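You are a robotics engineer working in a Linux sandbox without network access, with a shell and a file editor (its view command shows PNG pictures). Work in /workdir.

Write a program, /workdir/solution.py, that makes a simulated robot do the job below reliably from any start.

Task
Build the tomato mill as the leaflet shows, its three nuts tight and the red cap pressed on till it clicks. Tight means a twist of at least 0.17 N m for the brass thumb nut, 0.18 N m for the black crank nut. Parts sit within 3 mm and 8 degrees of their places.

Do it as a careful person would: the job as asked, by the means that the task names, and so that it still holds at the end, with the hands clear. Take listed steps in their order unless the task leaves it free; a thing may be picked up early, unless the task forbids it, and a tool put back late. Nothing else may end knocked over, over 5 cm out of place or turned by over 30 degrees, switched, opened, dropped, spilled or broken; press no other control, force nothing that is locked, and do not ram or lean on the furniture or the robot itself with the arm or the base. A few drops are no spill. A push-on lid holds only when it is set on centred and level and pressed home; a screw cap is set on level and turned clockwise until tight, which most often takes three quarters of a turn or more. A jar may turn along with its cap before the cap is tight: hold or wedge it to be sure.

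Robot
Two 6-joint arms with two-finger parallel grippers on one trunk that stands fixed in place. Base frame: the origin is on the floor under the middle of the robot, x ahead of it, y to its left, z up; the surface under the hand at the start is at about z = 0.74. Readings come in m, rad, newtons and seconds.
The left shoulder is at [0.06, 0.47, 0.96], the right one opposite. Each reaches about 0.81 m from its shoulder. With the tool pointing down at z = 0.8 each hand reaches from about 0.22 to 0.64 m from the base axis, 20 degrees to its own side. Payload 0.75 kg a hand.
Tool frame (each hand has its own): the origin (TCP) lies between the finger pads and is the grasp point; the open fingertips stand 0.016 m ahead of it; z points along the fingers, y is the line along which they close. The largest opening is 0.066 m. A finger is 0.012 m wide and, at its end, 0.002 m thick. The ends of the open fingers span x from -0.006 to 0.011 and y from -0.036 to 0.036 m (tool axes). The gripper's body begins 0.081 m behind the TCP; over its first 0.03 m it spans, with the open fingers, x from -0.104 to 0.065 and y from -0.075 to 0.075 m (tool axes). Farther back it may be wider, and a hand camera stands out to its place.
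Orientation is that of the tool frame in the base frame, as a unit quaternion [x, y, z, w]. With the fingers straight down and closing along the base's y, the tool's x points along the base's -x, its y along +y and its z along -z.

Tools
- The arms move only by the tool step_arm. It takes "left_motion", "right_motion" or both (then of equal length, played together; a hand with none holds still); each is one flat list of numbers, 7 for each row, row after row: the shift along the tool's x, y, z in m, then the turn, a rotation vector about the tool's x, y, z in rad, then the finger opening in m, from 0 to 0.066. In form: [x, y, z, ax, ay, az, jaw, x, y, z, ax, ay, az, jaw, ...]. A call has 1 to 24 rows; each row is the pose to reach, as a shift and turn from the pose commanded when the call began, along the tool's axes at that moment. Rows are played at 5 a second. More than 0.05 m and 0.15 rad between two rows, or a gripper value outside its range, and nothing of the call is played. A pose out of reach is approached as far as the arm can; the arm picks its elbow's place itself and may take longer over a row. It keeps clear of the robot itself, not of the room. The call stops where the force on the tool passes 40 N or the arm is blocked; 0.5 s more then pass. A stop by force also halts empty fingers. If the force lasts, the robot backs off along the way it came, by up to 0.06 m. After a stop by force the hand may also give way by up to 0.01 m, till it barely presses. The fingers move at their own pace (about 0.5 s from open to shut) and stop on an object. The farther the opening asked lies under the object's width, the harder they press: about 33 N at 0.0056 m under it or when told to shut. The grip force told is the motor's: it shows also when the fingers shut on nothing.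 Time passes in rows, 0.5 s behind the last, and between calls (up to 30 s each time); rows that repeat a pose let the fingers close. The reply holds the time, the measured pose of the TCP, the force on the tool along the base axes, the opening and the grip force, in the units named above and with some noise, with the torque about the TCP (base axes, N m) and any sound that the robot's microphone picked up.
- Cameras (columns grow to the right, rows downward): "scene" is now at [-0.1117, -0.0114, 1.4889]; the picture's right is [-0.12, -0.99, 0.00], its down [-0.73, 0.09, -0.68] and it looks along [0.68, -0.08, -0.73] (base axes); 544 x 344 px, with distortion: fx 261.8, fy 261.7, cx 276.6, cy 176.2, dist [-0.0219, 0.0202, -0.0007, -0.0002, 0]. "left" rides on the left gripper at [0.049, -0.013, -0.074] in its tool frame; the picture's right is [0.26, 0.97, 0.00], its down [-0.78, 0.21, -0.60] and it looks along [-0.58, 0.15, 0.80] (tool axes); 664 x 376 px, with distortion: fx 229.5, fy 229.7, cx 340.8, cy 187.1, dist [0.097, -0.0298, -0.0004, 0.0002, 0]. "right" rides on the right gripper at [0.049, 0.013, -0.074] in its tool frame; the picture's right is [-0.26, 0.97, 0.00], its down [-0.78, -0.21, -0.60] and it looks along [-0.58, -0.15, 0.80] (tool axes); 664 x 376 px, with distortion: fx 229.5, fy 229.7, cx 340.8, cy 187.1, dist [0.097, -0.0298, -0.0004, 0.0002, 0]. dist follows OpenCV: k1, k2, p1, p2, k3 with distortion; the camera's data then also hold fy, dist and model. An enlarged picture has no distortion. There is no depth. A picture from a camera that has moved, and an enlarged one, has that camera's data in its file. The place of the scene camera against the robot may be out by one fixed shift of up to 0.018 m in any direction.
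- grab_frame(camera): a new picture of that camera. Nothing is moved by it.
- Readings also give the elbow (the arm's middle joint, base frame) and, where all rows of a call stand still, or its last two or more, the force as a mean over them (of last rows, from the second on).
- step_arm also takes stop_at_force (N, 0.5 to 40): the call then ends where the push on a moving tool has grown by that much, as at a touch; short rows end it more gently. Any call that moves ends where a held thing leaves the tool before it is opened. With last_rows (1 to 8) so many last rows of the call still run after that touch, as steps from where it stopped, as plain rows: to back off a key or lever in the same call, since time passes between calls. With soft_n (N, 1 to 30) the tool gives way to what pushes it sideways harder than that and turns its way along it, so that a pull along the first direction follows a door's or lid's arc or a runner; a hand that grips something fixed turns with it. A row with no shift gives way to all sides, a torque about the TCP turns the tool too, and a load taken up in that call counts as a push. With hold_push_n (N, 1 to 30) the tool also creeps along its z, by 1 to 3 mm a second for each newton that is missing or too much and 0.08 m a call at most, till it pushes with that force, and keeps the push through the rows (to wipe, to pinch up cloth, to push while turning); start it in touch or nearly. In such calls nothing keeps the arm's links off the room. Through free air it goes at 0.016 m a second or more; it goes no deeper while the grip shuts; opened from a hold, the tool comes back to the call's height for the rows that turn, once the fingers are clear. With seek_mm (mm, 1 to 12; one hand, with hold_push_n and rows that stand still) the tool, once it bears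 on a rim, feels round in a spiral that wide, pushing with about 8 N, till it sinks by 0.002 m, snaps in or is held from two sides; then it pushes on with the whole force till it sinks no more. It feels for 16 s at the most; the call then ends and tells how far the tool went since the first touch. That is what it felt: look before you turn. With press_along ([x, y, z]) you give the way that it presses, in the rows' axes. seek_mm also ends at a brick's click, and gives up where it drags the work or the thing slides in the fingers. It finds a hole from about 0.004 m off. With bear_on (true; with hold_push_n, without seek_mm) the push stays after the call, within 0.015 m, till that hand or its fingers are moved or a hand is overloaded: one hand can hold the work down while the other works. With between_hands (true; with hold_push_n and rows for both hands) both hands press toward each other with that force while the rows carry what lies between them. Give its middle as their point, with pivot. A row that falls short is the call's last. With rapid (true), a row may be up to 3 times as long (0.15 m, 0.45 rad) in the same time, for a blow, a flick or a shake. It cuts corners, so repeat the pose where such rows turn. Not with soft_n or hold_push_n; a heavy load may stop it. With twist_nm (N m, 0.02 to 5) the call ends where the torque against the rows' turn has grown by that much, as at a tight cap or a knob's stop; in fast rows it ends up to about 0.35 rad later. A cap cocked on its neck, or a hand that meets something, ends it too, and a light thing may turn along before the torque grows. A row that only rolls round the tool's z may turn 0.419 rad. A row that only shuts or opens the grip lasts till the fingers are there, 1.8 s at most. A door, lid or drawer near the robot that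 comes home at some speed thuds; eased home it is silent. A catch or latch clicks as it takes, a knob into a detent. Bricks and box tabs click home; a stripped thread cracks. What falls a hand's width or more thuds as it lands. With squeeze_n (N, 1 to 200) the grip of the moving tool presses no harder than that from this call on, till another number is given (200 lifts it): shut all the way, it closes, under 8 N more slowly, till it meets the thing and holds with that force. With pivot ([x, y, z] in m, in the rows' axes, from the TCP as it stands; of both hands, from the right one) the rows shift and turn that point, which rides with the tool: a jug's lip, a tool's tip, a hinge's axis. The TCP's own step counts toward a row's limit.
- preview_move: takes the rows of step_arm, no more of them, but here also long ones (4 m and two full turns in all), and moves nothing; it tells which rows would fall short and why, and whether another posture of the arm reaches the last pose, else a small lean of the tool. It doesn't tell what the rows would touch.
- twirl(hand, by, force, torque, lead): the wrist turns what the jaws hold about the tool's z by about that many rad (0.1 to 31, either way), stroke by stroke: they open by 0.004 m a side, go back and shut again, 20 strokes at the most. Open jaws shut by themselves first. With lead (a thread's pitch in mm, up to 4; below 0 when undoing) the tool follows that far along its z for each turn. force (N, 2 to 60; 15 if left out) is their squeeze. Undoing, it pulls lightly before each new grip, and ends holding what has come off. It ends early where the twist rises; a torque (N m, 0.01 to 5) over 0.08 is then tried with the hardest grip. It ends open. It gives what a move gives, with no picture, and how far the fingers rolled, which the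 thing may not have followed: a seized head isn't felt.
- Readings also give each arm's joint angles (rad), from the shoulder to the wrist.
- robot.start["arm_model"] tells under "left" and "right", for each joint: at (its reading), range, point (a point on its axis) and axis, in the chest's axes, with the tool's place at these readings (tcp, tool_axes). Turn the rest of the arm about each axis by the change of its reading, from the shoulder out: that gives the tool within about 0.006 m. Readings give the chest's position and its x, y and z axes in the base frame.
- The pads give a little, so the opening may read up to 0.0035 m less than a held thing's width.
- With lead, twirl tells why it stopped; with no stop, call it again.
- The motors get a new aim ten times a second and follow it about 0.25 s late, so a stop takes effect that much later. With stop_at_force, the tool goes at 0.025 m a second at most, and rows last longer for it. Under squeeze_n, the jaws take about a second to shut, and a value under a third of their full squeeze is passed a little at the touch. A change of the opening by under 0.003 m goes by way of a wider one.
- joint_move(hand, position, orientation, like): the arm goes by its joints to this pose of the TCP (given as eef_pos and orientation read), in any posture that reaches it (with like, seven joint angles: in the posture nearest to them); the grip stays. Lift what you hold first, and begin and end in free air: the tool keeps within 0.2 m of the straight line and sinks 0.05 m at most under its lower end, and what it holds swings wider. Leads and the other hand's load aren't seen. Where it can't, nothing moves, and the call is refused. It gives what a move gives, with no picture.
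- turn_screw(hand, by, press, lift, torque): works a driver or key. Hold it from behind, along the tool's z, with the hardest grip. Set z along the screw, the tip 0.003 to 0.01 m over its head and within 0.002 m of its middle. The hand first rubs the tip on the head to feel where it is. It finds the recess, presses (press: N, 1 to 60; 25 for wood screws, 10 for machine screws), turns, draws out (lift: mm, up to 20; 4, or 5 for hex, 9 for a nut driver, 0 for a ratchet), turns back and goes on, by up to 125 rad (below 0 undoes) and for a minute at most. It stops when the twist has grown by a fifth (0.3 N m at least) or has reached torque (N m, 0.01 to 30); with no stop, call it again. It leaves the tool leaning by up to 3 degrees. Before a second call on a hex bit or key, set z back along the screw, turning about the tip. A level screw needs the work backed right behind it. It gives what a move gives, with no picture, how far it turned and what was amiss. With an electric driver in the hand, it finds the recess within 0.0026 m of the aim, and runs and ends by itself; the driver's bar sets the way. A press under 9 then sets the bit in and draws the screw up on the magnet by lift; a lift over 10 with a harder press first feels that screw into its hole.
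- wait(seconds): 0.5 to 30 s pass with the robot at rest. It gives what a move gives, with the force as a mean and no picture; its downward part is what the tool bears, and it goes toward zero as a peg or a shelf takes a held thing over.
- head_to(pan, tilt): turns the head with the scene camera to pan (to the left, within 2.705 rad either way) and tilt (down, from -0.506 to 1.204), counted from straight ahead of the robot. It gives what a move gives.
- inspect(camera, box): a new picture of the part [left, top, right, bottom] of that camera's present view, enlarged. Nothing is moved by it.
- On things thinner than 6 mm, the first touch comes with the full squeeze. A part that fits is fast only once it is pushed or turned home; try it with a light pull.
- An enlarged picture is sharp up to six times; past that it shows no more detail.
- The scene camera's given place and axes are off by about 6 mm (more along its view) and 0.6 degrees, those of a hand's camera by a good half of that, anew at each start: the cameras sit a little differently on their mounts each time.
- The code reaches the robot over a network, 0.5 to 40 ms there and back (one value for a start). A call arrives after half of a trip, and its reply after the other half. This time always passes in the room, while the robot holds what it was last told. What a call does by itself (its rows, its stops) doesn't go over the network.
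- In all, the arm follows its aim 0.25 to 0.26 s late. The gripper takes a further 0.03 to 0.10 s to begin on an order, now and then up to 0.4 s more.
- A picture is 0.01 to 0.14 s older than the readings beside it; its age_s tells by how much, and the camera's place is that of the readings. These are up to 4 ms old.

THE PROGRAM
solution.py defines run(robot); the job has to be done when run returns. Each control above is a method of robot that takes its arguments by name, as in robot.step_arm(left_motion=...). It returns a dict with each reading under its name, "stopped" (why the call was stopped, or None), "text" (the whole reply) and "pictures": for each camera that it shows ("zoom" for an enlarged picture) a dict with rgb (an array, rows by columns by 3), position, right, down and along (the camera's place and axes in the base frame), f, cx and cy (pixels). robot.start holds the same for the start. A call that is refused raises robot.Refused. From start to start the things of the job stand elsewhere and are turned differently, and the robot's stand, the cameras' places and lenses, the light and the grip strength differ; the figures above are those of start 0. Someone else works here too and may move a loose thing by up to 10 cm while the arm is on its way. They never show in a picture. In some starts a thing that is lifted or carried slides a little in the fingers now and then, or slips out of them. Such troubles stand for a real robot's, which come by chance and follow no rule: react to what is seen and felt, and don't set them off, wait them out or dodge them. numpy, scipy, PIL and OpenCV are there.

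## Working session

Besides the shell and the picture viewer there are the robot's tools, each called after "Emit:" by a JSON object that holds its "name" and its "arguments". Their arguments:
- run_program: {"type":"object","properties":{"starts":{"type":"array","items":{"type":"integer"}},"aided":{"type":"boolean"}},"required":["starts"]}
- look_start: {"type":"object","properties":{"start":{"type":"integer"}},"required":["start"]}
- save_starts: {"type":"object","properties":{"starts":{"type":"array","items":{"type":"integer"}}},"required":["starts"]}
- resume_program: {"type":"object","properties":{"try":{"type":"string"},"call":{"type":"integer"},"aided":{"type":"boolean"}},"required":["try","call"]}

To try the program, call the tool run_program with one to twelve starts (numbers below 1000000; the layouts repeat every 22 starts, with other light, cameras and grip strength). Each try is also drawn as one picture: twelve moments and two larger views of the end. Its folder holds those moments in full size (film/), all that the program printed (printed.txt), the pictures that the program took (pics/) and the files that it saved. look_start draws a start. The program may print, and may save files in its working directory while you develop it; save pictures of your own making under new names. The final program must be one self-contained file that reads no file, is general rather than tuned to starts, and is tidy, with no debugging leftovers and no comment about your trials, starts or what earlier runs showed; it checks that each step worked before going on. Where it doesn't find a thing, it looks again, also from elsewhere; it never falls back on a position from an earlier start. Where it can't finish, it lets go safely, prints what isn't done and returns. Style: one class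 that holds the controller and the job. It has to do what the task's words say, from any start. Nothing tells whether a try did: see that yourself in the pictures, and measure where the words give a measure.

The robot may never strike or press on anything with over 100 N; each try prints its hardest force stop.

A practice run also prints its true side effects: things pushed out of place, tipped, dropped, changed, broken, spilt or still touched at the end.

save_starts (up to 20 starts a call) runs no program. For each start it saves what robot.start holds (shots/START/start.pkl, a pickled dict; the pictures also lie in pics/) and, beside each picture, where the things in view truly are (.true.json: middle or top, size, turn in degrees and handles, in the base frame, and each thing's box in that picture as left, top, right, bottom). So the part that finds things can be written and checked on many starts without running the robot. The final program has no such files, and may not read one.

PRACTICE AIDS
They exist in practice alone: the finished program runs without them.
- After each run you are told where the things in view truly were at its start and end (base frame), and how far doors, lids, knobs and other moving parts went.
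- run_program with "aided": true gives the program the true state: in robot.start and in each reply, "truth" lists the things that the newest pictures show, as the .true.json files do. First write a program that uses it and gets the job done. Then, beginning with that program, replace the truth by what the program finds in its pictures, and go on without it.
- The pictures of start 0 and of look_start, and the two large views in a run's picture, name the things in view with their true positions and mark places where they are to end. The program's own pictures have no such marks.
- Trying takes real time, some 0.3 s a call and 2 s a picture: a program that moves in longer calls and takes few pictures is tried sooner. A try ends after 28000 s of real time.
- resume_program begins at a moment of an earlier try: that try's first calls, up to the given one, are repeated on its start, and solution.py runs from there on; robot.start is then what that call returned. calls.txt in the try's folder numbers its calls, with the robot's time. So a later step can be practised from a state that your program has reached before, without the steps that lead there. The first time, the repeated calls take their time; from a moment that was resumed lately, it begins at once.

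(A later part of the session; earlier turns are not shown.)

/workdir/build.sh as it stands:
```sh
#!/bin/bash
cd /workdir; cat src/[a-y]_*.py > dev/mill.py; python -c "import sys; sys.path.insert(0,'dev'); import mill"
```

```bash
cd /workdir; ls; wc -l src/*.py; ./build.sh; tail -60 /tmp/smoke/028_start34/log.txt
```

```text
__pycache__
build.sh
dev
lg
mont.py
pics
runs
shots
solution.py
src
start0
v
   197 src/a_geometry.py
   176 src/b_shapes.py
   163 src/c_vision.py
   151 src/d_grasps.py
   112 src/e_tables.py
   133 src/f_find.py
   193 src/g_class.py
   280 src/h_look.py
   350 src/i_plan.py
   183 src/j_move.py
   328 src/k_hands.py
   280 src/m_job.py
  2546 total
 242  343.6       pick grip right G(tilt 0.30)
 247  348.4         settle 1 [-0.2 -0.2 -0.1  0.4 -0.3 -0. ]
 248  350.3         settle 0 [-0.1 -0.1 -0.1 -0.   0.   0. ]
 250  353.5       put_down right [ 565. -125.  740.] 0.0430
 256  361.6     -> True
 256  361.6     move_aside bridge [372.  -40.7 740. ]
 256  361.6     -> False
 256  361.6     move_aside grip [372.  -40.7 740. ]
 256  361.6       pick grip right G(tilt 0.30)
 261  366.2         settle 1 [-0.3 -0.2 -0.1  0.3 -0.5  0. ]
 262  368.1         settle 0 [-0.1 -0.1 -0.1 -0.   0.  -0. ]
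 264  371.3       put_down right [540. -75. 740.] 0.0430
 270  379.4     -> True
 270  379.4     TROUBLE Trouble there is no way to bring the bridge to the mill
 270  379.4 back_off left
 270  379.4 back_off right
 274  383.5 mount bridge
 274  383.5   fetch bridge
 274  383.5     move_aside bridge [372.  -40.7 740. ]
 274  383.5     -> False
 274  383.5     move_aside grip [372.  -40.7 740. ]
 274  383.5       pick grip right G(tilt 0.30)
 279  388.3         settle 1 [-0.3 -0.2 -0.1  0.3 -0.4  0. ]
 280  390.2         settle 0 [-0.1 -0.1 -0.1 -0.   0.   0. ]
 282  393.4       put_down right [ 590. -250.  740.] 0.0430
 288  402.5     -> True
 288  402.5     move_aside bridge [372.  -40.7 740. ]
 288  402.5     -> False
 288  402.5     move_aside grip [372.  -40.7 740. ]
 288  402.5       pick grip right G(tilt 0.15)
 293  407.3         settle 1 [-0.2 -0.1 -0.1  0.1 -0.2  0. ]
 294  409.0         settle 0 [-0.1 -0.1 -0.1 -0.   0.   0. ]
 296  412.2       put_down right [ 615. -400.  740.] 0.0430
 302  422.9     -> True
 302  422.9     move_aside bridge [372.  -40.7 740. ]
 302  422.9     -> False
 302  422.9     TROUBLE Trouble there is no way to bring the bridge to the mill
 302  422.9 back_off left
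 302  422.9 back_off right
 305  424.3 mount bridge
 305  424.3   fetch bridge
 305  424.3     move_aside bridge [372.  -40.7 740. ]
 305  424.3     -> False
 305  424.3     TROUBLE Trouble there is no way to bring the bridge to the mill
 305  424.3 back_off left
 305  424.3 back_off right
 308  425.7 mount bridge
 308  425.7   fetch bridge
 308  425.7     move_aside bridge [372.  -40.7 740. ]
 308  425.7     -> False
 308  425.7     TROUBLE Trouble there is no way to bring the bridge to the mill
 308  425.7 back_off left
 308  425.7 back_off right
 311  427.1 mount bridge
 311  427.1   fetch bridge
 311  427.1     move_aside bridge [372.  -40.7 740. ]
 311  427.1     -> False
 311  427.1     TROUBLE Trouble there is no way to bring the bridge to the mill
 311  427.1 back_off left
 311  427.1 back_off right
```

```bash
cd /workdir; cat src/i_plan.py
```

```text
    # ------------------------------------------------------------ planning

    def balls(self, hand, q, opening, load=None):
        """Balls (x, y, z, radius) that cover an arm from the elbow on, and a load given in the tool's frame."""
        finger = FINGER_BALLS + [0, opening / 2, 0, 0]
        balls = np.vstack([finger, finger * [1, -1, 1, 1], BODY_BALLS] + [load] * (load is not None))
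        elbow, wrist = chain(hand, q)[2][2:4]
        return np.vstack([np.c_[apply(self.tool(hand, q), balls[:, :3]), balls[:, 3]],
                          np.c_[np.linspace(wrist, elbow, 7), np.full(7, 0.045)]])

    def obstacles(self, without=None, site=None):
        """Kind and pose of all parts but one; with a site, as they will be when that one's turn comes."""
        poses = {part.name: part.pose for part in self.parts.values() if part is not without and part.pose is not None}
        if site is not None:
            names = list(PARTS)
            poses.update({name: site @ shift(built_place(name)) for name in names[:names.index(without.name)]
                          if not self.parts[name].mounted})
        return [(PARTS[name], T) for name, T in poses.items()]

    def clearance(self, hand, path, opening, obstacles, load=None, other=None):
        """For each posture of a path, the gap between the arm and the room, the obstacles and other balls."""
        balls = np.array([self.balls(hand, q, opening, load) for q in path])
        P, r = balls[..., :3].reshape(-1, 3), balls[..., 3].ravel()
        gap = np.min([distance(shape, P) for shape in self.furniture] + [P[:, 2] - TABLE], axis=0) - r
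        for kind, T in obstacles:
            near = norm(P - middle_of(kind, T)) - r < girth(kind) + 0.04
            if near.any():
                gap[near] = np.minimum(gap[near], distance(SHAPES[kind], apply(inv(T), P[near])) - r[near])
        near = np.zeros(len(P), bool) if other is None else norm(P - other[-10, :3]) < 0.3
        if near.any():
            gap[near] = np.minimum(gap[near], (norm(P[near, None] - other[:, :3]) - other[:, 3]).min(axis=1) - r[near])
        return (gap * nimbleness(r)).reshape(len(path), -1).min(axis=1)

    def route(self, hand, goal):
        """The corners of a clear way through joint space from where the arm is to the goal."""
        arm = self.arms[hand]
        load, other = None, self.balls(OTHER[hand], self.arms[OTHER[hand]].q, self.arms[OTHER[hand]].opening)
        if arm.held:
            load = part_balls(arm.held.shape)
            load[:, :3] = apply(arm.held.in_hand, load[:, :3])

        def raised(q, k):
            return q + k * (RAISED - q) * [0, 1, 1, 1, 1, 0]

        random = np.random.default_rng(0)
        options = [[]] + [[raised(arm.q, a), raised(goal, b)] for a, b in product((0.3, 0.6, 1.0), repeat=2)]
        options += [[raised(q, random.uniform(0, 1)) + random.normal(0, [0.15, 0.15, 0.15, 0.2, 0.3, 0.6])
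                     for q in (arm.q, goal)] for _ in range(40)]
        best = np.inf, None
        for count, vias in enumerate(options):
            if best[0] < 0.2 + 0.03 * count:
                break
            corners = [arm.q] + [np.clip(q, JOINT_LOW, JOINT_HIGH) for q in vias] + [goal]
            path = [arm.q] + self.in_steps(hand, corners, 0.018)
            gaps = self.clearance(hand, path, arm.opening, self.obstacles(arm.held), load, other)
            steps = np.arange(len(path))
            wanted = np.minimum(0.03, np.minimum(gaps[0] + 0.003 * steps, gaps[-1] + 0.003 * steps[::-1]))
            cost = 0.003 * len(path) + np.sum((np.maximum(wanted - gaps, 0) / 0.012) ** 2)
            if cost < best[0] and np.all(gaps > np.minimum(wanted, 0.012) - 0.006):
                best = cost, corners
        if best[1] is None:
            raise Trouble('the %s arm finds no clear way' % hand)
        return best[1]

    def ease(self, hand, places, ways, height):
        """Postures and their cost for each place of a part and each of the grasps ways.

        The hand has to come from the stand-off and to hold the part at the given height above its place."""
        T = places[..., None, :, :] @ np.array([grasp.pose for grasp in ways])
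        T = np.stack([T, backed(T), shift(height * Z) @ T], axis=-3)
        offsets, flex, base, tip, _ = np.split(self.arms[hand].error, ERROR_GROUPS)
        paths = inverse(hand, shift(-base) @ T @ shift(-tip)) - offsets - flex * joint_loads(hand, RAISED)
        return paths, posture_cost(paths).max(axis=-1)

    def deck_gap(self, hand, q, opening):
        """The room between a hand and the deck as the robot reckons it, which holds the hand back from there."""
        balls = self.balls(hand, q, opening)
        P = apply(forward(hand, q) @ inv(self.tool(hand, q)), balls[:, :3])
        return min(distance(DECK, P) - balls[:, 3]) - self.deck_margin

    def crowding(self, hand, path, opening, obstacles, kind, T):
        """The cost of the room that a hand lacks along a path that begins at a part with the pose T."""
        gap = min(self.clearance(hand, path[:1], opening, [(kind, T)] * bool(kind) + obstacles)[0],
                  self.deck_gap(hand, path[0], opening))
        if gap > 0.003:
            gap = min(gap, self.clearance(hand, path[1:], opening, obstacles).min())
        return np.interp(gap, (0.003, 0.005, 0.007, 0.015), (12, 8, 1, 0)) if gap > 0.003 else np.inf

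    def best_place(self, hand, grasp, kind, places, paths, costs, obstacles):
        """The cost and the pose of that one of a part's like poses at which a grasp works best."""
        least, place = np.inf, None
        for i in np.argsort(costs):
            if costs[i] < least - 0.1:
                cost = costs[i] + self.crowding(hand, paths[i], grasp.opening, obstacles, kind, places[i])
                least, place = (cost, places[i]) if cost < least else (least, place)
        return least, place

    def best_costs(self, hand, part, places, ways, height, obstacles):
        """The cost of each of the grasps ways at the best of a part's like poses."""
        paths, costs = self.ease(hand, places, ways, height)
        return np.array([self.best_place(hand, grasp, part.kind, places, paths[:, i], costs[:, i], obstacles)[0]
                         for i, grasp in enumerate(ways)])

    def fitters(self, part):
        """The hands that may mount a part: one of them has to hold the crank against the black nut."""
        return [self.worker] if part.kind == 'black' else list(SIDE)

    def transfer(self, part, source, targets, ways, obstacles, final=False):
        """The best way for one hand to carry a part to one of some places, on the table or finally in the mill.

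        None if there is no way; else its turn leads from the first of the targets to the part's new pose."""
        sources = source @ spins(KINDS[part.kind].turn)
        ends, options, best = (sources[sources[:, 2, :3] @ source[2, :3] > 0.8], targets), [], None
        for hand in (self.fitters(part) if final else SIDE) if ways else ():
            eased = (self.ease(hand, ends[0], ways, LIFT),
                     self.ease(hand, ends[1], ways, SEATS[part.name].clear * MM if final else LIFT))
            options += [(grasp.cost + sum(cost[:, i].min() for _, cost in eased), hand, grasp,
                         [(paths[:, i], cost[:, i]) for paths, cost in eased]) for i, grasp in enumerate(ways)]
        for hope, hand, grasp, eased in sorted(options, key=lambda option: option[0]):
            if hope >= (best.cost - 0.2 if best else np.inf):
                break
            second, end = self.best_place(hand, grasp, part.kind, ends[1], *eased[1], obstacles)
            if end is not None:
                first, start = self.best_place(hand, grasp, part.kind, ends[0], *eased[0], obstacles)
                if grasp.cost + first + second < (best.cost if best else np.inf):
                    best = Transfer(grasp.cost + first + second, hand,
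                                    grasp._replace(pose=inv(source) @ start @ grasp.pose),
                                    inv(targets[0]) @ end @ inv(start) @ source)
        return best

    def gap_to(self, kind, T, a, b):
        """How far the footprint of a part at the pose T lies from that of the stand with its spine from a to b."""
        gap = np.min([gap_to_line(p, a, b) for p in np.linspace(*spine(kind, T), 7)], axis=0)
        return gap - KINDS[kind].half_width - KINDS['stand'].half_width

    def stand_sweep(self, goals):
        """The stand's spine at some moments of its way to one or many goals."""
        now = self.parts['stand'].pose
        return [spine('stand', now + t * (goals - now)) for t in np.linspace(0, 1, 5)]

    def in_the_way(self, part, goals):
        """Whether a part lies where the stand has to pass, or too near its goal to be taken from there."""
        sweep = self.stand_sweep(goals)
        gaps = [self.gap_to(part.kind, part.pose, a, b) for a, b in sweep]
        moves = norm(sweep[0][0] - sweep[-1][0]) + norm(sweep[0][1] - sweep[-1][1]) > 0.012
        return moves & (np.min(gaps, axis=0) < 0.012)

    def inland(self, P):
        """How far points lie inside the table's edge."""
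        return -(P[..., :2] @ self.table[:, :2].T + self.table[:, 2]).max(axis=-1)

    def choose_site(self):
        """The pose for the stand, within the arms' reach from above, that takes the least work to get to."""
        now = self.parts['stand'].pose
        sites = np.array([shift([x, y, 0]) @ now @ spin(a) for x in np.arange(-26, 9) * 0.01
                          for y in np.arange(-30, 31) * 0.01 for a in np.arange(-10, 11) * 0.1])
        ends = np.array(spine('stand', sites))
        sites = sites[(workability(sites) > 0.016) & np.all((ends[..., 0] > 0.27) & (self.inland(ends) > 0.05), axis=0)]
        work = sum(norm((sites - now) @ [s * STUD * MM, 0, 0, 1]) for s in (1, -1)) / 0.1
        moves = {}
        for part, name in product(self.loose(), SEATS):
            if name == part.name or part.kind == PARTS[name] == 'brass':
                gain = HAND * np.sin(min(0.6, max(grasp.tilt for grasp in grasps(part.kind) if grasp.final)))
                need = []
                for hand in SIDE:
                    serves = norm((sites @ np.r_[built_place(name), 1] - np.r_[shoulder(hand), 1])[:, :2]) < 0.54 + gain
                    far = norm((part.pose[:3, 3] - shoulder(hand))[:2])
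                    need.append(np.where(serves, (far > 0.575 + gain) + 2.5 * (far > 0.72), 9))
                moves[part.name, name] = np.maximum(np.min(need, axis=0), self.in_the_way(part, sites))
        first, second = (name for name in SEATS if PARTS[name] == 'brass')
        work += sum(count for (name, _), count in moves.items() if PARTS[name] != 'brass')
        work += np.minimum(*(moves.get((first, a), 0) + moves.get((second, b), 0)
                             for a, b in ((first, second), (second, first))))
        return sites[work.argmin()]

    def mounting(self, part, source, site):
        """The best way to mount a part from a pose on the table, once its turn has come; or None."""
        goal = self.seat(part) if self.parts[SEATS[part.name].support].mounted else site @ shift(built_place(part.name))
        ways = [grasp for grasp in grasps(part.kind) if grasp.final]
        return self.transfer(part, source, goal @ spins(KINDS[part.kind].turn), ways, self.obstacles(part, site), True)

    def free_spots(self, part):
        """Upright poses on the table, in all of its distinct turns, that have room for a part; and the room to spare."""
        kind = KINDS[part.kind]
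        spots = np.array([shift([x, y, TABLE]) @ spin(a) for x in np.arange(0.24, 0.62, 0.025)
                          for y in np.arange(-0.6, 0.61, 0.025) for a in np.arange(0, kind.turn + 0.1 * (not kind.turn), np.pi / 6)])
        P = np.linspace(*spine(part.kind, spots), 7).reshape(-1, 2)
        gaps = [self.inland(P) - 0.01] + [distance(shape, at_height(P, TABLE + 0.01)) for shape in self.furniture]
        gaps += [gap_to_line(P, *spine(other.kind, other.pose)) - KINDS[other.kind].half_width
                 for other in self.lying() if other is not part]
        room = np.reshape(gaps, (-1, len(spots))).min(axis=0) - kind.half_width
        return spots[room > 0.014], room[room > 0.014]

    def choose_rest(self, hand):
        """A place on the table, best the one it came from, where a part can be set down as it is held."""
        part = self.arms[hand].held
        rest, turns = rest_of(part.kind, part.source), spins(KINDS[part.kind].turn or np.pi / 4)
        places = np.vstack([part.source[None], *(self.free_spots(part)[0][:, None] @ turns @ rest)])
        places = places[places[:, 2, 3] < TABLE + rest[2, 3] + 0.005]
        grasp = Grasp(inv(part.in_hand), 0, self.arms[hand].opening + 0.012, 0, False, 0)
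        paths, costs = self.ease(hand, shift(0.005 * Z) @ places, [grasp], LIFT)
        costs = costs[:, 0] + 10 * norm((places - part.source)[:, :2, 3])
        place = self.best_place(hand, grasp, None, places, paths[:, 0], costs, self.obstacles(part))[1]
        if place is None:
            raise Trouble('there is no place to put the %s down' % part.name)
        return place

    def choose_spot(self, part, site):
        """A move to a free place on the table, from which the part can be mounted or at least passed on."""
        kind, seat, (spots, room) = KINDS[part.kind], SEATS[part.name], self.free_spots(part)
        new = np.min([norm(spots[:, :2, 3] - p[:2]) for p in [part.pose[:3, 3]] + part.visited], axis=0) > 0.037
        spots, room, alike = spots[new], room[new], spins(kind.turn)
        swept = np.min([self.gap_to(part.kind, spots, a, b) for a, b in self.stand_sweep(site)], axis=0) < 0.02
        ways, seats = grasps(part.kind), site @ shift(built_place(part.name)) @ alike
        now, later = self.obstacles(part), self.obstacles(part, site)
        give, take, detour = [], [], []
        for hand in SIDE:
            there = self.ease(hand, spots[:, None] @ spins(kind.turn or np.pi / 4), ways, LIFT)[1].min(axis=1)
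            there += [grasp.cost for grasp in ways]
            give.append((there + self.best_costs(hand, part, part.pose @ alike, ways, LIFT, now)).min(axis=1))
            mount = self.best_costs(hand, part, seats, ways, seat.clear * MM, later)
            mount[[not grasp.final or hand not in self.fitters(part) for grasp in ways]] = np.inf
            take.append((there + mount).min(axis=1) + np.where(swept, np.inf, 0))
            detour.append(10 + min(mount) + np.minimum(3 * there.min(axis=1), 10)
                          + 10 * norm(spots[:, :2, 3] - shoulder(hand)[:2]))
        detour = np.min(detour, axis=0)
        extra = 2 * np.maximum(0, 1 - room / 0.05) + 2 * norm(spots[:, :2, 3] - part.pose[:2, 3])
        hope = np.min(give, axis=0) + np.minimum(np.min(take, axis=0), detour) + extra
        best, tried = (np.inf, None, None), []
        for i in np.argsort(hope):
            if hope[i] + 0.3 * len(tried) >= best[0] or len(tried) == 30:
                break
            if all(norm(spots[i, :3, 3] - other) > 0.03 for other in tried):
                tried.append(spots[i, :3, 3])
                first = self.transfer(part, part.pose, spots[i] @ alike, ways, now)
                if first:
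                    second = not swept[i] and self.mounting(part, spots[i] @ first.turn, site)
                    cost = first.cost + (second.cost if second else detour[i]) + extra[i]
                    best = (cost, first, spots[i] @ first.turn) if cost < best[0] else best
        return best

    def choose_turn(self, part):
        """A move that stands a fallen part up, or readies it for the next quarter turn, or frees it; and its goal."""
        obstacles, (spots, room) = self.obstacles(part), self.free_spots(part)
        spots, room = spots[spots[:, 0, 0] == 1], room[spots[:, 0, 0] == 1]
        rest, (upright, side) = rest_of(part.kind, part.pose), rests(part.kind)[:2]
        awkward = [np.abs(norm(spots[:, :2, 3] - shoulder(hand)[:2]) - 0.42) - 2 * np.minimum(room, 0.07)
                   + 0.2 * norm(spots[:, :2, 3] - part.pose[:2, 3]) + 0.2 * np.abs(spots[:, 1, 3])
                   + 5 * np.maximum(0.33 - spots[:, 0, 3], 0) for hand in SIDE]
        places = np.vstack(spots[np.argsort(awkward, axis=1)[:, :21:5].ravel(), None] @ spins(np.pi / 4))
        steps = [(side, upright), (rest, side)] if rest[2, 2] < -0.99 else [(upright, None), (rest, upright)]
        for goal, then in steps + [(rest, None)]:
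            targets = places[::8 if goal[2, 2] < -0.99 else 1] @ goal
            if then is not None:
                ways = turning_grasps(part.kind, goal, then)
                later = [self.transfer(part, T, T @ inv(goal) @ spins(np.pi / 6) @ then, ways, obstacles) for T in targets]
                targets = targets[[plan is not None and plan.cost < 8 for plan in later]]
            plan = len(targets) and self.transfer(part, part.pose, targets, turning_grasps(part.kind, rest, goal), obstacles)
            if plan:
                return plan, targets[0] @ plan.turn
        raise Hopeless('there is no way to stand the %s up again' % part.name)

    def choose_drag(self, site):
        """The best next pull on one of the stand's posts toward a site: hand, grasp and the shift."""
        stand, best = self.parts['stand'], (np.inf, None)
        for s in (1, -1):
            post = shift([s * STUD * MM, 0, 0])
            left = ((site - stand.pose) @ post)[:3, 3]
            by = left * min(1.0, 0.1 / (norm(left) + 1e-9))
            ways = [Grasp(post @ pinch((0, 0, height), azimuth, tilt, depth=10), 0.0148, 0.036, tilt, False,
                          (height - 45) / 50 + (tilt - 0.75) ** 2)
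                    for height in (50, 75) for azimuth in np.arange(24) * np.pi / 12 for tilt in (0.65, 0.8, 0.95)]
            places = np.array([shift(t * by) @ stand.pose for t in (0, 0.33, 0.67, 1.1)])
            for hand in SIDE:
                paths, costs = self.ease(hand, places, ways, 0)
                costs = costs.max(axis=0) + [grasp.cost for grasp in ways] - 8 * norm(left) / max(
                    norm((site - stand.pose) @ [k * STUD * MM, 0, 0, 1]) for k in (1, -1))
                for i in np.argsort(costs):
                    if costs[i] < best[0]:
                        cost = costs[i] + self.crowding(hand, np.vstack(paths[:, i, :2]), ways[i].opening,
                                                        self.obstacles(stand), 'stand', stand.pose)
                        best = (cost, (hand, ways[i], by)) if cost < best[0] else best
        if best[1] is None:
            raise Trouble('no hand can pull the stand')
        return best[1]

    def choose_slide(self, part, by):
        """Where shut fingertips best bear on the bridge to slide it: the cost, the hand and a grasp just over it."""
        ways = [Grasp(pinch((along, 0, 13), azimuth, tilt, depth=0, floor=13), 0, 0, tilt, False, abs(along) / 15)
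                for along, azimuth, tilt in product((0, -30, 30, -55, 55), np.arange(24) * np.pi / 12, TILTS[1:8])]
        best = np.inf, None, None
        for hand in SIDE:
            paths, costs = self.ease(hand, np.array([part.pose, shift(by) @ part.pose]), ways, 0)
            for i in np.flatnonzero(costs.max(axis=0) < 8):
                cost = ways[i].cost + costs[:, i].max() + 500 * max(0.025 - self.deck_gap(hand, paths[0, i, 0], 0), 0)
                if cost < best[0]:
                    cost += self.crowding(hand, np.vstack(paths[:, i, :2]), 0, self.obstacles(part), None, None)
                    best = (cost, hand, ways[i]) if cost < best[0] else best
        return best

    def swept(self, hand, q):
        """An arm's balls for each of the rolls through which it can turn a nut."""
        return np.array([self.balls(hand, np.r_[q[:5], SIDE[hand] * roll], NUT_OPENING) for roll in ROLLS])

    def choose_hold(self, worker, q):
        """A grasp on the crank's pin for the other hand, and the rolls that it leaves to the worker at q."""
        hand, crank, swept = OTHER[worker], self.parts['crank'], self.swept(worker, q)
        ways = [Grasp(pinch((PIN, 0, 28), azimuth, tilt, depth=10) @ spin(flip), 0.0089, 0.028, tilt, False, 0)
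                for azimuth, tilt, flip in product(np.arange(36) * np.pi / 18, np.arange(0.8, 1.6, 0.12), (0, np.pi))]
        paths, costs = self.ease(hand, crank.pose, ways, 0)
        best = np.inf, None
        for i in np.argsort(costs):
            if costs[i] + 3 >= best[0]:
                break
            balls = np.vstack([self.balls(hand, posture, ways[i].opening) for posture in paths[i, :2]])
            gaps = (norm(swept[:, :, None, :3] - balls[:, :3]) - swept[..., 3:] - balls[:, 3]).min(axis=(1, 2))
            blocked = np.r_[-1, np.flatnonzero(gaps < 0.014), len(ROLLS)]
            k = np.diff(blocked).argmax()
            free = ROLLS[blocked[k] + 1:blocked[k + 1]]
            if len(free) > 5:
                cost = costs[i] + 16 / np.ptp(free) + self.crowding(
                    hand, paths[i, :2], ways[i].opening, self.obstacles(crank), 'crank', crank.pose)
                best = (cost, (ways[i], free[[0, -1]])) if cost < best[0] else best
        return best[1]

    def choose_lookout(self, hand, part, focus, least_dip):
        """A posture from which a free hand's camera sees a part from the side."""
        worker, sight = OTHER[hand], unit(np.array([-0.42, -0.11 * SIDE[hand], 0.9]))
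        aimed = pose(rot(unit(np.cross(sight, Z)) * angle(sight, Z))) @ shift(-self.arms[hand].mount[:3, 3])
        ways = list(product(np.arange(24) * np.pi / 12, least_dip + 0.15 * np.arange(3), (0.25, 0.3, 0.35, 0.42)))
        eyes = np.array([shift(focus) @ pose(rot_z(bearing) @ rot_y(np.pi / 2 + dip)) @ shift(-far * Z)
                         for bearing, dip, far in ways])
        postures = inverse(hand, eyes[:, None] @ spins(np.pi / 6) @ aimed)
        costs = posture_cost(postures) + np.array([[3 * dip + 10 * far] for _, dip, far in ways])
        other = self.balls(worker, self.arms[worker].q, OPEN)
        if part.kind == 'brass' and part.hand:
            other = np.vstack([*self.swept(worker, self.arms[worker].q)[::2, 2 * len(FINGER_BALLS):], other])
        best = np.inf, self.arms[hand].q
        for i in np.argsort(costs.min(axis=1)):
            q, cost = postures[i, costs[i].argmin()], costs[i].min()
            if cost < best[0] and self.clearance(hand, [q], OPEN, self.obstacles(), other=other)[0] > 0.05:
                view = self.placed(SimpleNamespace(camera=worker, arms={worker: (self.arms[worker].q, self.arms[worker].opening)},
                                                   f=400, centre=np.zeros(2), size=np.zeros(2)))
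                view.eye = eyes[i]
                shown, whole = (len(outline(view, [(part.shape, part.pose)], screens, margin=-2000)[0])
                                for screens in (self.screens_for(view, part), []))
                cost += 6 * (1 - shown / max(whole, 1))
                best = (cost, q) if cost < best[0] else best
        return best[1]
```

```bash
cd /workdir; cat src/m_job.py; head -150 /tmp/smoke/028_start34/log.txt | grep -v settle
```

```text
    # ------------------------------------------------------------ the job

    def move_aside(self, part, site):
        """Moves a part to a better place on the table, if there is a way to."""
        _, plan, spot = self.choose_spot(part, site)
        if plan:
            part.visited.append(part.pose[:3, 3])
            self.pick(part, plan.hand, plan.grasp)
            self.put_down(plan.hand, spot, plan.grasp.opening)
        return plan is not None

    def drag_stand(self, site):
        """Pulls the stand some way toward a site by one of its posts."""
        stand = self.parts['stand']
        hand, grasp, by = self.choose_drag(site)
        self.park(OTHER[hand])
        self.take_hold(stand, hand, grasp)
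        post = apply(stand.pose @ grasp.pose, PADS)
        moved = self.haul(hand, by)
        self.set_jaw(hand, grasp.opening)
        # The far post stays about where it was.
        lever_arm = 2 * (post - stand.pose[:3, 3])
        turn = wrap(heading(lever_arm + moved) - heading(lever_arm))
        last = stand.pose
        self.lay(stand, nudged(last, np.r_[moved, 0, 0, turn], post), 8)
        self.follow_stand(last)
        self.withdraw(hand)
        if not self.observe(self.snap(hand), stand):
            raise Astray(stand, 'is not where it was pulled to')

    def handy(self, part, site):
        plan = self.mounting(part, part.pose, site)
        return plan is not None and plan.cost < 8

    def share_out(self, site):
        """Settles who turns the black nut; the crank will point to the other hand. Gives the site so turned."""
        stand, (one, two) = self.parts['stand'], (part for part in self.parts.values() if part.kind == 'brass')
        self.worker = min(SIDE, key=lambda hand: max(norm((site[:3, 3] - shoulder(hand))[:2]), 0.54)
                          + 0.001 * norm(self.parts['black nut'].pose[:3, 3] - shoulder(hand)))
        if site[1, 0] * SIDE[self.worker] < 0:
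            site, stand.pose = site @ spin(np.pi), stand.pose @ spin(np.pi)
        # Each stud gets the brass nut that lies nearer to its side.
        if (one.pose - two.pose)[1, 3] * site[1, 0] < 0:
            one.pose, two.pose, one.slot, two.slot = two.pose, one.pose, two.slot, one.slot
        return site

    def make_room(self, site):
        """Moves aside what lies in the stand's way to a site, or could not be mounted from where it lies."""
        loose = self.loose()
        for _ in range(3):
            loose = [part for part in loose if self.in_the_way(part, site) or not self.handy(part, site)]
            for part in sorted(loose, key=lambda part: not self.in_the_way(part, site)):
                if len(part.visited) < 3:
                    self.move_aside(part, site)

    def lay_out(self):
        """Brings the stand within the arms' reach, and each part to where it can be mounted from."""
        stand = self.parts['stand']
        site = self.share_out(self.choose_site())
        for drags in range(10):
            off = max(norm((stand.pose - site) @ [s * STUD * MM, 0, 0, 1]) for s in (1, -1))
            if workability(stand.pose) > 0.002 and off < 0.02 + 0.01 * drags:
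                self.make_room(self.share_out(stand.pose))
                stand.mounted = True
                return
            if not drags or any(self.in_the_way(part, site) for part in self.loose()):
                self.make_room(site)
            self.drag_stand(site)
        raise Trouble('the stand does not come within reach')

    def fetch(self, part):
        """Takes a part in a grasp that it can be mounted with, by way of the table if need be."""
        site = self.parts['stand'].pose
        for moves in range(5):
            plan = self.mounting(part, part.pose, site)
            if plan and (plan.cost < 10 or moves):
                self.pick(part, plan.hand, plan.grasp)
                return plan
            beside = [other for other in self.loose()
                      if norm(self.middle(other) - self.middle(part)) < KINDS[other.kind].radius + 0.17]
            beside.sort(key=lambda other: norm(self.middle(other) - self.middle(part)))
            if not any(self.move_aside(other, site) for other in beside):
                break
        raise Trouble('there is no way to bring the %s to the mill' % part.name)

    def fit_nut(self, part):
        """Screws on a nut, or goes on with that; against the black one the other hand holds the crank by its pin."""
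        crank = self.parts['crank']
        if not part.mounted:
            part.fitter = self.fetch(part).hand
        hand, other = part.fitter, OTHER[part.fitter]
        place = self.seat(part)[:3, 3] + NUT_GRASP * Z
        q = self.reachable(hand, pointing(hand, place))
        hold, rolls = self.choose_hold(hand, q) if part.kind == 'black' else (None, ROLLS[[0, -1]])
        first = pointing(hand, place, roll=SIDE[hand] * (rolls[0] + 0.15))
        if part.mounted:
            self.park(other)
            self.set_jaw(hand, NUT_OPENING)
            self.travel(hand, backed(first))
            self.observe_mill(self.snap(hand))
            self.glide(hand, self.over_nut(hand, part), 0.005)
        else:
            self.insert(hand, self.approach(hand, spin(heading((inv(self.seat(part)) @ first @ part.in_hand)[:3, 0]))))
        if hold:
            self.take_hold(crank, other, hold)
        steady = self.tool(other)
        if not part.mounted:
            self.start_nut(hand, rolls)
        self.screw(part, hand, rolls)
        if hold:
            self.settle(other, steady, 4, free=False)
            self.set_jaw(other, hold.opening)
            self.withdraw(other)
            self.move_group([crank], np.zeros(6), spread(0.3, 0.3, 0.5, 1, 1.5, 2))
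        self.withdraw(hand)

    def mount(self, part):
        """Puts a part into its place and makes sure that it is there."""
        if not self.parts['stand'].mounted:
            self.lay_out()
        if part.kind in ('brass', 'black'):
            self.fit_nut(part)
        else:
            plan = self.fetch(part)
            goal, self.sound = self.approach(plan.hand, plan.turn), ''
            self.insert(plan.hand, goal)
            if part.kind == 'rotor':
                self.centre_rotor(plan.hand, goal)
            elif part.kind == 'cap':
                self.press(plan.hand)
            self.release(plan.hand, plan.grasp.opening)
            self.withdraw(plan.hand)
        if not self.sits(part):
            raise Trouble('the %s does not sit in its place' % part.name)
        self.undone.remove(part.name)

    def crank_angle(self):
        return wrap(heading(self.parts['crank'].pose[:3, 0]) - heading(self.parts['stand'].pose[:3, 0]), np.pi)

    def turn_crank(self, by):
        """Turns the crank a little by its grip."""
        grip, hub = self.parts['grip'], self.parts['crank'].pose[:3, 3]
        goal = nudged(grip.pose, np.r_[0, 0, 0, 0, 0, by], hub)
        plan = self.transfer(grip, grip.pose, goal @ spins(0), grasps('grip'), self.obstacles(grip))
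        if plan is None:
            raise Trouble('no hand can turn the crank')
        hand = plan.hand
        self.take_hold(grip, hand, plan.grasp)
        start, pin, hub = self.tool(hand), self.middle(grip), self.parts['crank'].pose[:3, 3]
        goal = shift((rot_z(np.clip(-self.crank_angle(), -0.4, 0.4)) - np.eye(3)) @ (pin - hub)) @ start
        self.glide(hand, goal, 0.003, False)
        self.settle(hand, goal, 4, free=False)
        turned = wrap(heading(apply(self.tool(hand) @ inv(start), pin) - hub) - heading(pin - hub))
        self.relax(hand)
        self.set_jaw(hand, plan.grasp.opening)
        self.move_group(self.built(*CRANKED), np.r_[0, 0, 0, 0, 0, turned], CRANK_TURN / 10)
        self.withdraw(hand)
        self.observe_mill(self.snap(hand))

    def align_crank(self):
        """Sees to it that the crank lies along the bridge."""
        for tries in range(5):
            for hand in SIDE:
                self.park(hand)
            self.observe_mill(self.head_view())
            if abs(self.crank_angle()) < 0.05 + 0.01 * tries:
                return self.undone.remove('last turn of the crank')
            self.turn_crank(np.clip(-self.crank_angle(), -0.4, 0.4))
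        raise Trouble('the crank does not come to lie along the bridge')

    def stand_up(self, part):
        """Stands a fallen part up again, a quarter turn at a time."""
        for _ in range(5):
            plan, goal = self.choose_turn(part)
            self.pick(part, plan.hand, plan.grasp)
            self.put_down(plan.hand, goal, plan.grasp.opening)
            if not self.examine(part):
                raise Trouble('the %s has rolled away' % part.name)
            if part.pose[2, 2] > 0.9:
                return
        raise Trouble('the %s does not stay upright' % part.name)

    def slide_out(self, part):
        """Slides the bridge, under shut fingertips, away from the robot's deck, beside which no hand could take it."""
        by = (0.265 - part.pose[0, 3]) * X
        cost, hand, way = self.choose_slide(part, by)
        if cost < np.inf:
            self.park(OTHER[hand])
            self.take_hold(part, hand, way)
            bearing = shift(-0.011 * Z) @ part.pose @ way.pose
            self.glide(hand, bearing, 0.003, False)
            self.run_through(hand, [self.reachable(hand, shift(t * by) @ bearing) for t in np.linspace(0.1, 1, 10)], False)
            self.relax(hand)
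            self.lay(part, shift(0.7 * by) @ part.pose, 10)
            self.withdraw(hand)
            self.renew_aim(hand)
            if not self.examine(part):
                raise Trouble('the %s is not where it was slid to' % part.name)

    def back_off(self, hand):
        """Brings a hand into free air; what it still carries goes back onto the table."""
        arm = self.arms[hand]
        part = arm.held
        if np.abs(arm.q - PARKED).max() < 0.1:
            return
        self.relax(hand)
        if part and arm.opening > 0.001:
            if norm((part.pose - self.seat(part))[:2, 3]) < 0.02 and self.parts[SEATS[part.name].support].mounted:
                rise = SEATS[part.name].clear * MM - self.height(part)
                self.glide(hand, shift(max(rise, 0) * Z) @ self.tool(hand), 0.005)
            self.park(OTHER[hand])
            self.put_down(hand, self.choose_rest(hand), arm.opening + 0.012)
        else:
            if part:
                part.hand, part.pose, arm.held = None, None, None
            self.set_jaw(hand, arm.opening + 0.015 * (arm.jaw == 0))
            if self.clearance(hand, [arm.q], arm.opening, self.obstacles())[0] < 0.03:
                self.withdraw(hand)

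    def get_clear(self):
        for hand in sorted(SIDE, key=lambda hand: bool(self.arms[hand].held)):
            self.back_off(hand)
        if self.parts['stand'].mounted:
            self.observe_mill(self.head_view())

    def put_in_order(self, astray):
        """Looks for what is lost, stands up what has fallen over, and gets the bridge away from the deck."""
        for part in self.parts.values():
            if part.pose is None or part is astray:
                self.regain(part)
        for part in self.loose():
            if part.pose[2, 2] < 0.9:
                self.stand_up(part)
            elif part.kind == 'bridge' and part.pose[0, 3] < 0.255:
                plan = self.transfer(part, part.pose, part.pose @ spins(0), grasps(part.kind), self.obstacles(part))
                if plan is None or plan.cost > 9:
                    self.slide_out(part)

    def persist(self, step, *args):
        """Does a step; after a trouble the hands get clear, things are put in order, and the step begins anew."""
        astray, times, complaints = None, 0, []
        for attempt in range(10):
            try:
                if attempt:
                    self.get_clear()
                # What is missed on the mill gets a second look before the table is searched for it.
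                self.put_in_order(astray if astray and (times > 1 or not astray.mounted) else None)
                return step(*args)
            except Trouble as trouble:
                print('Trouble:', trouble)
                last, part = trouble, getattr(trouble, 'part', None)
                astray, times = part, times + 1 if part is astray else 1
                complaints.append(str(trouble))
                if complaints.count(str(trouble)) > (1 if isinstance(trouble, Hopeless) else 4):
                    break
        raise last

    def build(self):
        self.survey()
        self.persist(self.lay_out)
        for name in SEATS:
            self.persist(self.mount, self.parts[name])
        self.persist(self.align_crank)

    def leave(self):
        """Gets both hands empty and clear of the work."""
        for hand in sorted(SIDE, key=lambda hand: bool(self.arms[hand].held)):
            with suppress(Trouble):
                self.back_off(hand)
                self.park(hand)


def run(robot):
    builder = MillBuilder(robot)
    try:
        builder.build()
    except Trouble as trouble:
        print('Giving up:', trouble)
    builder.leave()
    print('Not done: ' + ', '.join(builder.undone) if builder.undone else 'The mill is built.')
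   0    0.0 lay_out
   0    0.0   move_aside bridge [370.7 -39.4 739.9]
   0    0.0   -> False
   0    0.0   move_aside second brass nut [370.7 -39.4 739.9]
   0    0.0     pick second brass nut right G(tilt 0.30)
   8   13.3     put_down right [ 565. -325.  740.] 0.0429
  15   29.7   -> True
  15   29.7   move_aside black nut [370.7 -39.4 739.9]
  15   29.7     pick black nut right G(tilt 0.00)
  23   42.4     put_down right [ 315. -200.  740.] 0.0455
  29   50.5   -> True
  29   50.5   move_aside bridge [370.7 -39.4 739.9]
  29   50.5   -> False
  29   50.5   move_aside bridge [370.7 -39.4 739.9]
  29   50.5   -> False
  29   50.5   drag_stand [370.7 -39.4 739.9]
  43   66.1     HAUL right [-59.  19.  -0.] -21,16,11|-1|0,0 -34,23,10|-1|0,0 -43,26,9|-1|0,0 -51,26,9|-1|0,0 -57,23,9|-1|0,0 -57,23,9|-1|0,0
  45   69.5   drag_stand [370.7 -39.4 739.9]
  59   87.9     HAUL right [-30. -12.  -0.] -12,2,7|-1|0,0 -20,-1,7|-1|0,0 -26,-6,6|-1|0,0 -31,-13,6|-1|0,0 -31,-13,6|-1|0,0
  61   91.3   move_aside bridge [372.  -40.7 740. ]
  61   91.3   -> False
  61   91.3   move_aside bridge [372.  -40.7 740. ]
  61   91.3   -> False
  61   91.3   move_aside bridge [372.  -40.7 740. ]
  61   91.3   -> False
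  61   91.3 mount bowl
  61   91.3   fetch bowl
  61   91.3     pick bowl left G(tilt 0.00)
  71  108.5   -> T(0.0 left G(tilt 0.00))
  71  108.5   approach left [-0.  0.  0.]
  77  121.9     seen off [-0.1  0.2 49.9] tilt 0.0 yaw 20.0 F [0. 0. 0.] w 4.0
  77  121.9   -> .
  77  121.9   insert left .
  78  124.6     seen off [-0.1  0.2 10.9] tilt 0.0 yaw 20.0 F [0. 0. 0.] w 4.0
  88  135.2     sink off [-0.3  1.2  6.3] tilt 0.3 yaw 20.0 F [0. 0. 0.] w 4.0 :: -0.1,0.5,6.4|0 v-0.3,0.7,4.9|0 -0.1,0.3,5.0|0 v-0.3,0.7,3.5|0 v-0.3,0.8,2.0|0 v-0.3,0.9,0.6|0 v-0.2,0.4,0.0|2 v-0.3,0.8,0.0|5 :: off [-0.3  0.8  0. ] tilt 0.4 yaw 20.1 F [0.  0.  5.1] w 4.0
  88  135.2     seen off [-0.3  0.8  0. ] tilt 0.4 yaw 20.1 F [0.  0.  5.1] w 4.0
  92  139.3   SITS bowl off [0. 0. 0.] tilt 0.0 yaw 20.1
  92  139.3 mount hopper
  92  139.3   fetch hopper
  92  139.3     pick hopper right G(tilt 0.00)
 103  159.2   -> T(0.1 right G(tilt 0.00))
 103  159.2   approach right [0. 0. 0.]
 109  169.6     seen off [-0.1 -0.2 59.9] tilt 0.0 yaw -0.0 F [0. 0. 0.] w 3.0
 109  169.6   -> .
 109  169.6   insert right .
 110  172.1     seen off [-0.1 -0.2 29.3] tilt 0.0 yaw -0.0 F [0. 0. 0.] w 3.0
 125  185.0     sink off [-0.  -0.7 25.4] tilt 0.4 yaw -0.0 F [0. 0. 0.] w 3.0 :: v-0.3,-0.8,23.9|0 v-0.4,-0.8,22.4|0 v-0.5,-0.9,21.0|0 v-0.5,-0.9,19.6|0 v-0.6,-1.0,18.1|0 v-0.5,-0.7,15.2|0 v-0.4,-0.7,12.3|0 v-0.4,-0.6,9.3|0 v-0.4,-0.6,6.3|0 v-0.4,-0.6,3.3|0 v-0.4,-0.6,1.3|0 v-0.4,-0.6,-0.0|1 v-0.6,-1.0,-0.0|4 :: off [-0.6 -1.  -0. ] tilt 0.8 yaw -0.2 F [0.  0.  4.2] w 3.0
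 125  185.0     seen off [-0.6 -1.  -0. ] tilt 0.8 yaw -0.2 F [0.  0.  4.2] w 3.0
 129  189.1   SITS hopper off [0. 0. 0.] tilt 0.0 yaw -0.2
 129  189.1 mount sieve
 129  189.1   fetch sieve
 129  189.1     pick sieve left G(tilt 0.15)
 139  206.7   -> T(1.0 left G(tilt 0.15))
 139  206.7   approach left [ 0. -0.  0.]
 144  216.6     seen off [-0.   0.1 85.1] tilt 0.0 yaw -30.0 F [0. 0. 0.] w 16.0
 144  216.6   -> .
 144  216.6   insert left .
 145  220.5     seen off [-0.1  0.1 16. ] tilt 0.0 yaw -30.0 F [0. 0. 0.] w 16.0
 156  231.2     sink off [-0.4  0.6 11.2] tilt 0.4 yaw -30.0 F [0. 0. 0.] w 16.0 :: -0.2,0.3,11.3|0 v-0.3,0.4,9.8|0 v-0.3,0.5,8.3|0 v-0.3,0.5,6.8|0 v-0.3,0.5,5.4|0 v-0.1,0.2,2.4|0 v-0.1,0.1,0.4|0 v-0.0,0.1,0.0|2 v-0.5,0.8,0.0|6 :: off [-0.5  0.8  0. ] tilt 0.6 yaw -30.0 F [0.  0.  5.5] w 16.0
 156  231.2     seen off [-0.5  0.8  0. ] tilt 0.6 yaw -30.0 F [0.  0.  5.5] w 16.0
 160  235.3   SITS sieve off [0. 0. 0.] tilt 0.0 yaw -30.0
 160  235.3 mount rotor
 160  235.3   fetch rotor
 160  235.3     pick rotor left G(tilt 0.30)
 170  251.9   -> T(0.6 left G(tilt 0.30))
 170  251.9   approach left [0. 0. 0.]
 175  260.8     seen off [-0.1  0.1 85.1] tilt 0.0 yaw -0.0 F [0. 0. 0.] w 10.8
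 175  260.8   -> .
 175  260.8   insert left .
 176  264.5     seen off [-0.1  0.1 23. ] tilt 0.0 yaw -0.0 F [0. 0. 0.] w 10.8
 190  277.3     sink off [-0.4  0.6 18.3] tilt 0.4 yaw -0.0 F [0. 0. 0.] w 10.8 :: -0.2,0.2,18.4|0 v-0.3,0.4,16.9|0 v-0.3,0.5,15.4|0 v-0.3,0.5,13.9|0 v-0.3,0.5,12.5|0 v-0.1,0.2,9.5|0 v-0.1,0.1,6.6|0 v-0.0,0.1,3.6|0 v-0.0,0.1,1.5|0 v-0.0,0.1,0.0|1 v-0.2,0.3,0.0|4 v-1.1,1.6,0.0|7 :: off [-1.1  1.6  0. ] tilt 1.0 yaw -0.0 F [0.  0.  7.2] w 10.8
 190  277.3     seen off [-1.1  1.6  0. ] tilt 1.0 yaw -0.0 F [0.  0.  7.2] w 10.8
 190  277.3   centre_rotor left .
 193  279.5     seen off [-1.2  1.8  2.5] tilt 1.0 yaw -0.1 F [0. 0. 0.] w 10.8
 194  280.8     GROUP sieve [-0.1  0.2  0.   0.   0.   0. ]
 198  284.9   SITS rotor off [0. 0. 0.] tilt 0.0 yaw -0.0
 198  284.9 mount bridge
 198  284.9   fetch bridge
 198  284.9     move_aside bridge [372.  -40.7 740. ]
 198  284.9     -> False
 198  284.9     move_aside grip [372.  -40.7 740. ]
 198  284.9       pick grip right G(tilt 0.15)
 208  300.5       put_down right [ 565. -175.  740.] 0.0430
 214  308.4     -> True
 214  308.4     move_aside bridge [372.  -40.7 740. ]
 214  308.4     -> False
 214  308.4     move_aside grip [372.  -40.7 740. ]
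 214  308.4       pick grip right G(tilt 0.15)
 222  317.9       put_down right [ 515. -175.  740.] 0.0430
 228  326.0     -> True
 228  326.0     move_aside bridge [372.  -40.7 740. ]
 228  326.0     -> False
 228  326.0     move_aside grip [372.  -40.7 740. ]
 228  326.0       pick grip right G(tilt 0.15)
 236  335.5       put_down right [ 515. -125.  740.] 0.0430
 242  343.6     -> True
 242  343.6     move_aside bridge [372.  -40.7 740. ]
 242  343.6     -> False
 242  343.6     move_aside grip [372.  -40.7 740. ]
 242  343.6       pick grip right G(tilt 0.30)
 250  353.5       put_down right [ 565. -125.  740.] 0.0430
 256  361.6     -> True
 256  361.6     move_aside bridge [372.  -40.7 740. ]
 256  361.6     -> False
 256  361.6     move_aside grip [372.  -40.7 740. ]
 256  361.6       pick grip right G(tilt 0.30)
 264  371.3       put_down right [540. -75. 740.] 0.0430
 270  379.4     -> True
 270  379.4     TROUBLE Trouble there is no way to bring the bridge to the mill
 270  379.4 back_off left
 270  379.4 back_off right
 274  383.5 mount bridge
 274  383.5   fetch bridge
 274  383.5     move_aside bridge [372.  -40.7 740. ]
 274  383.5     -> False
 274  383.5     move_aside grip [372.  -40.7 740. ]
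 274  383.5       pick grip right G(tilt 0.30)
```

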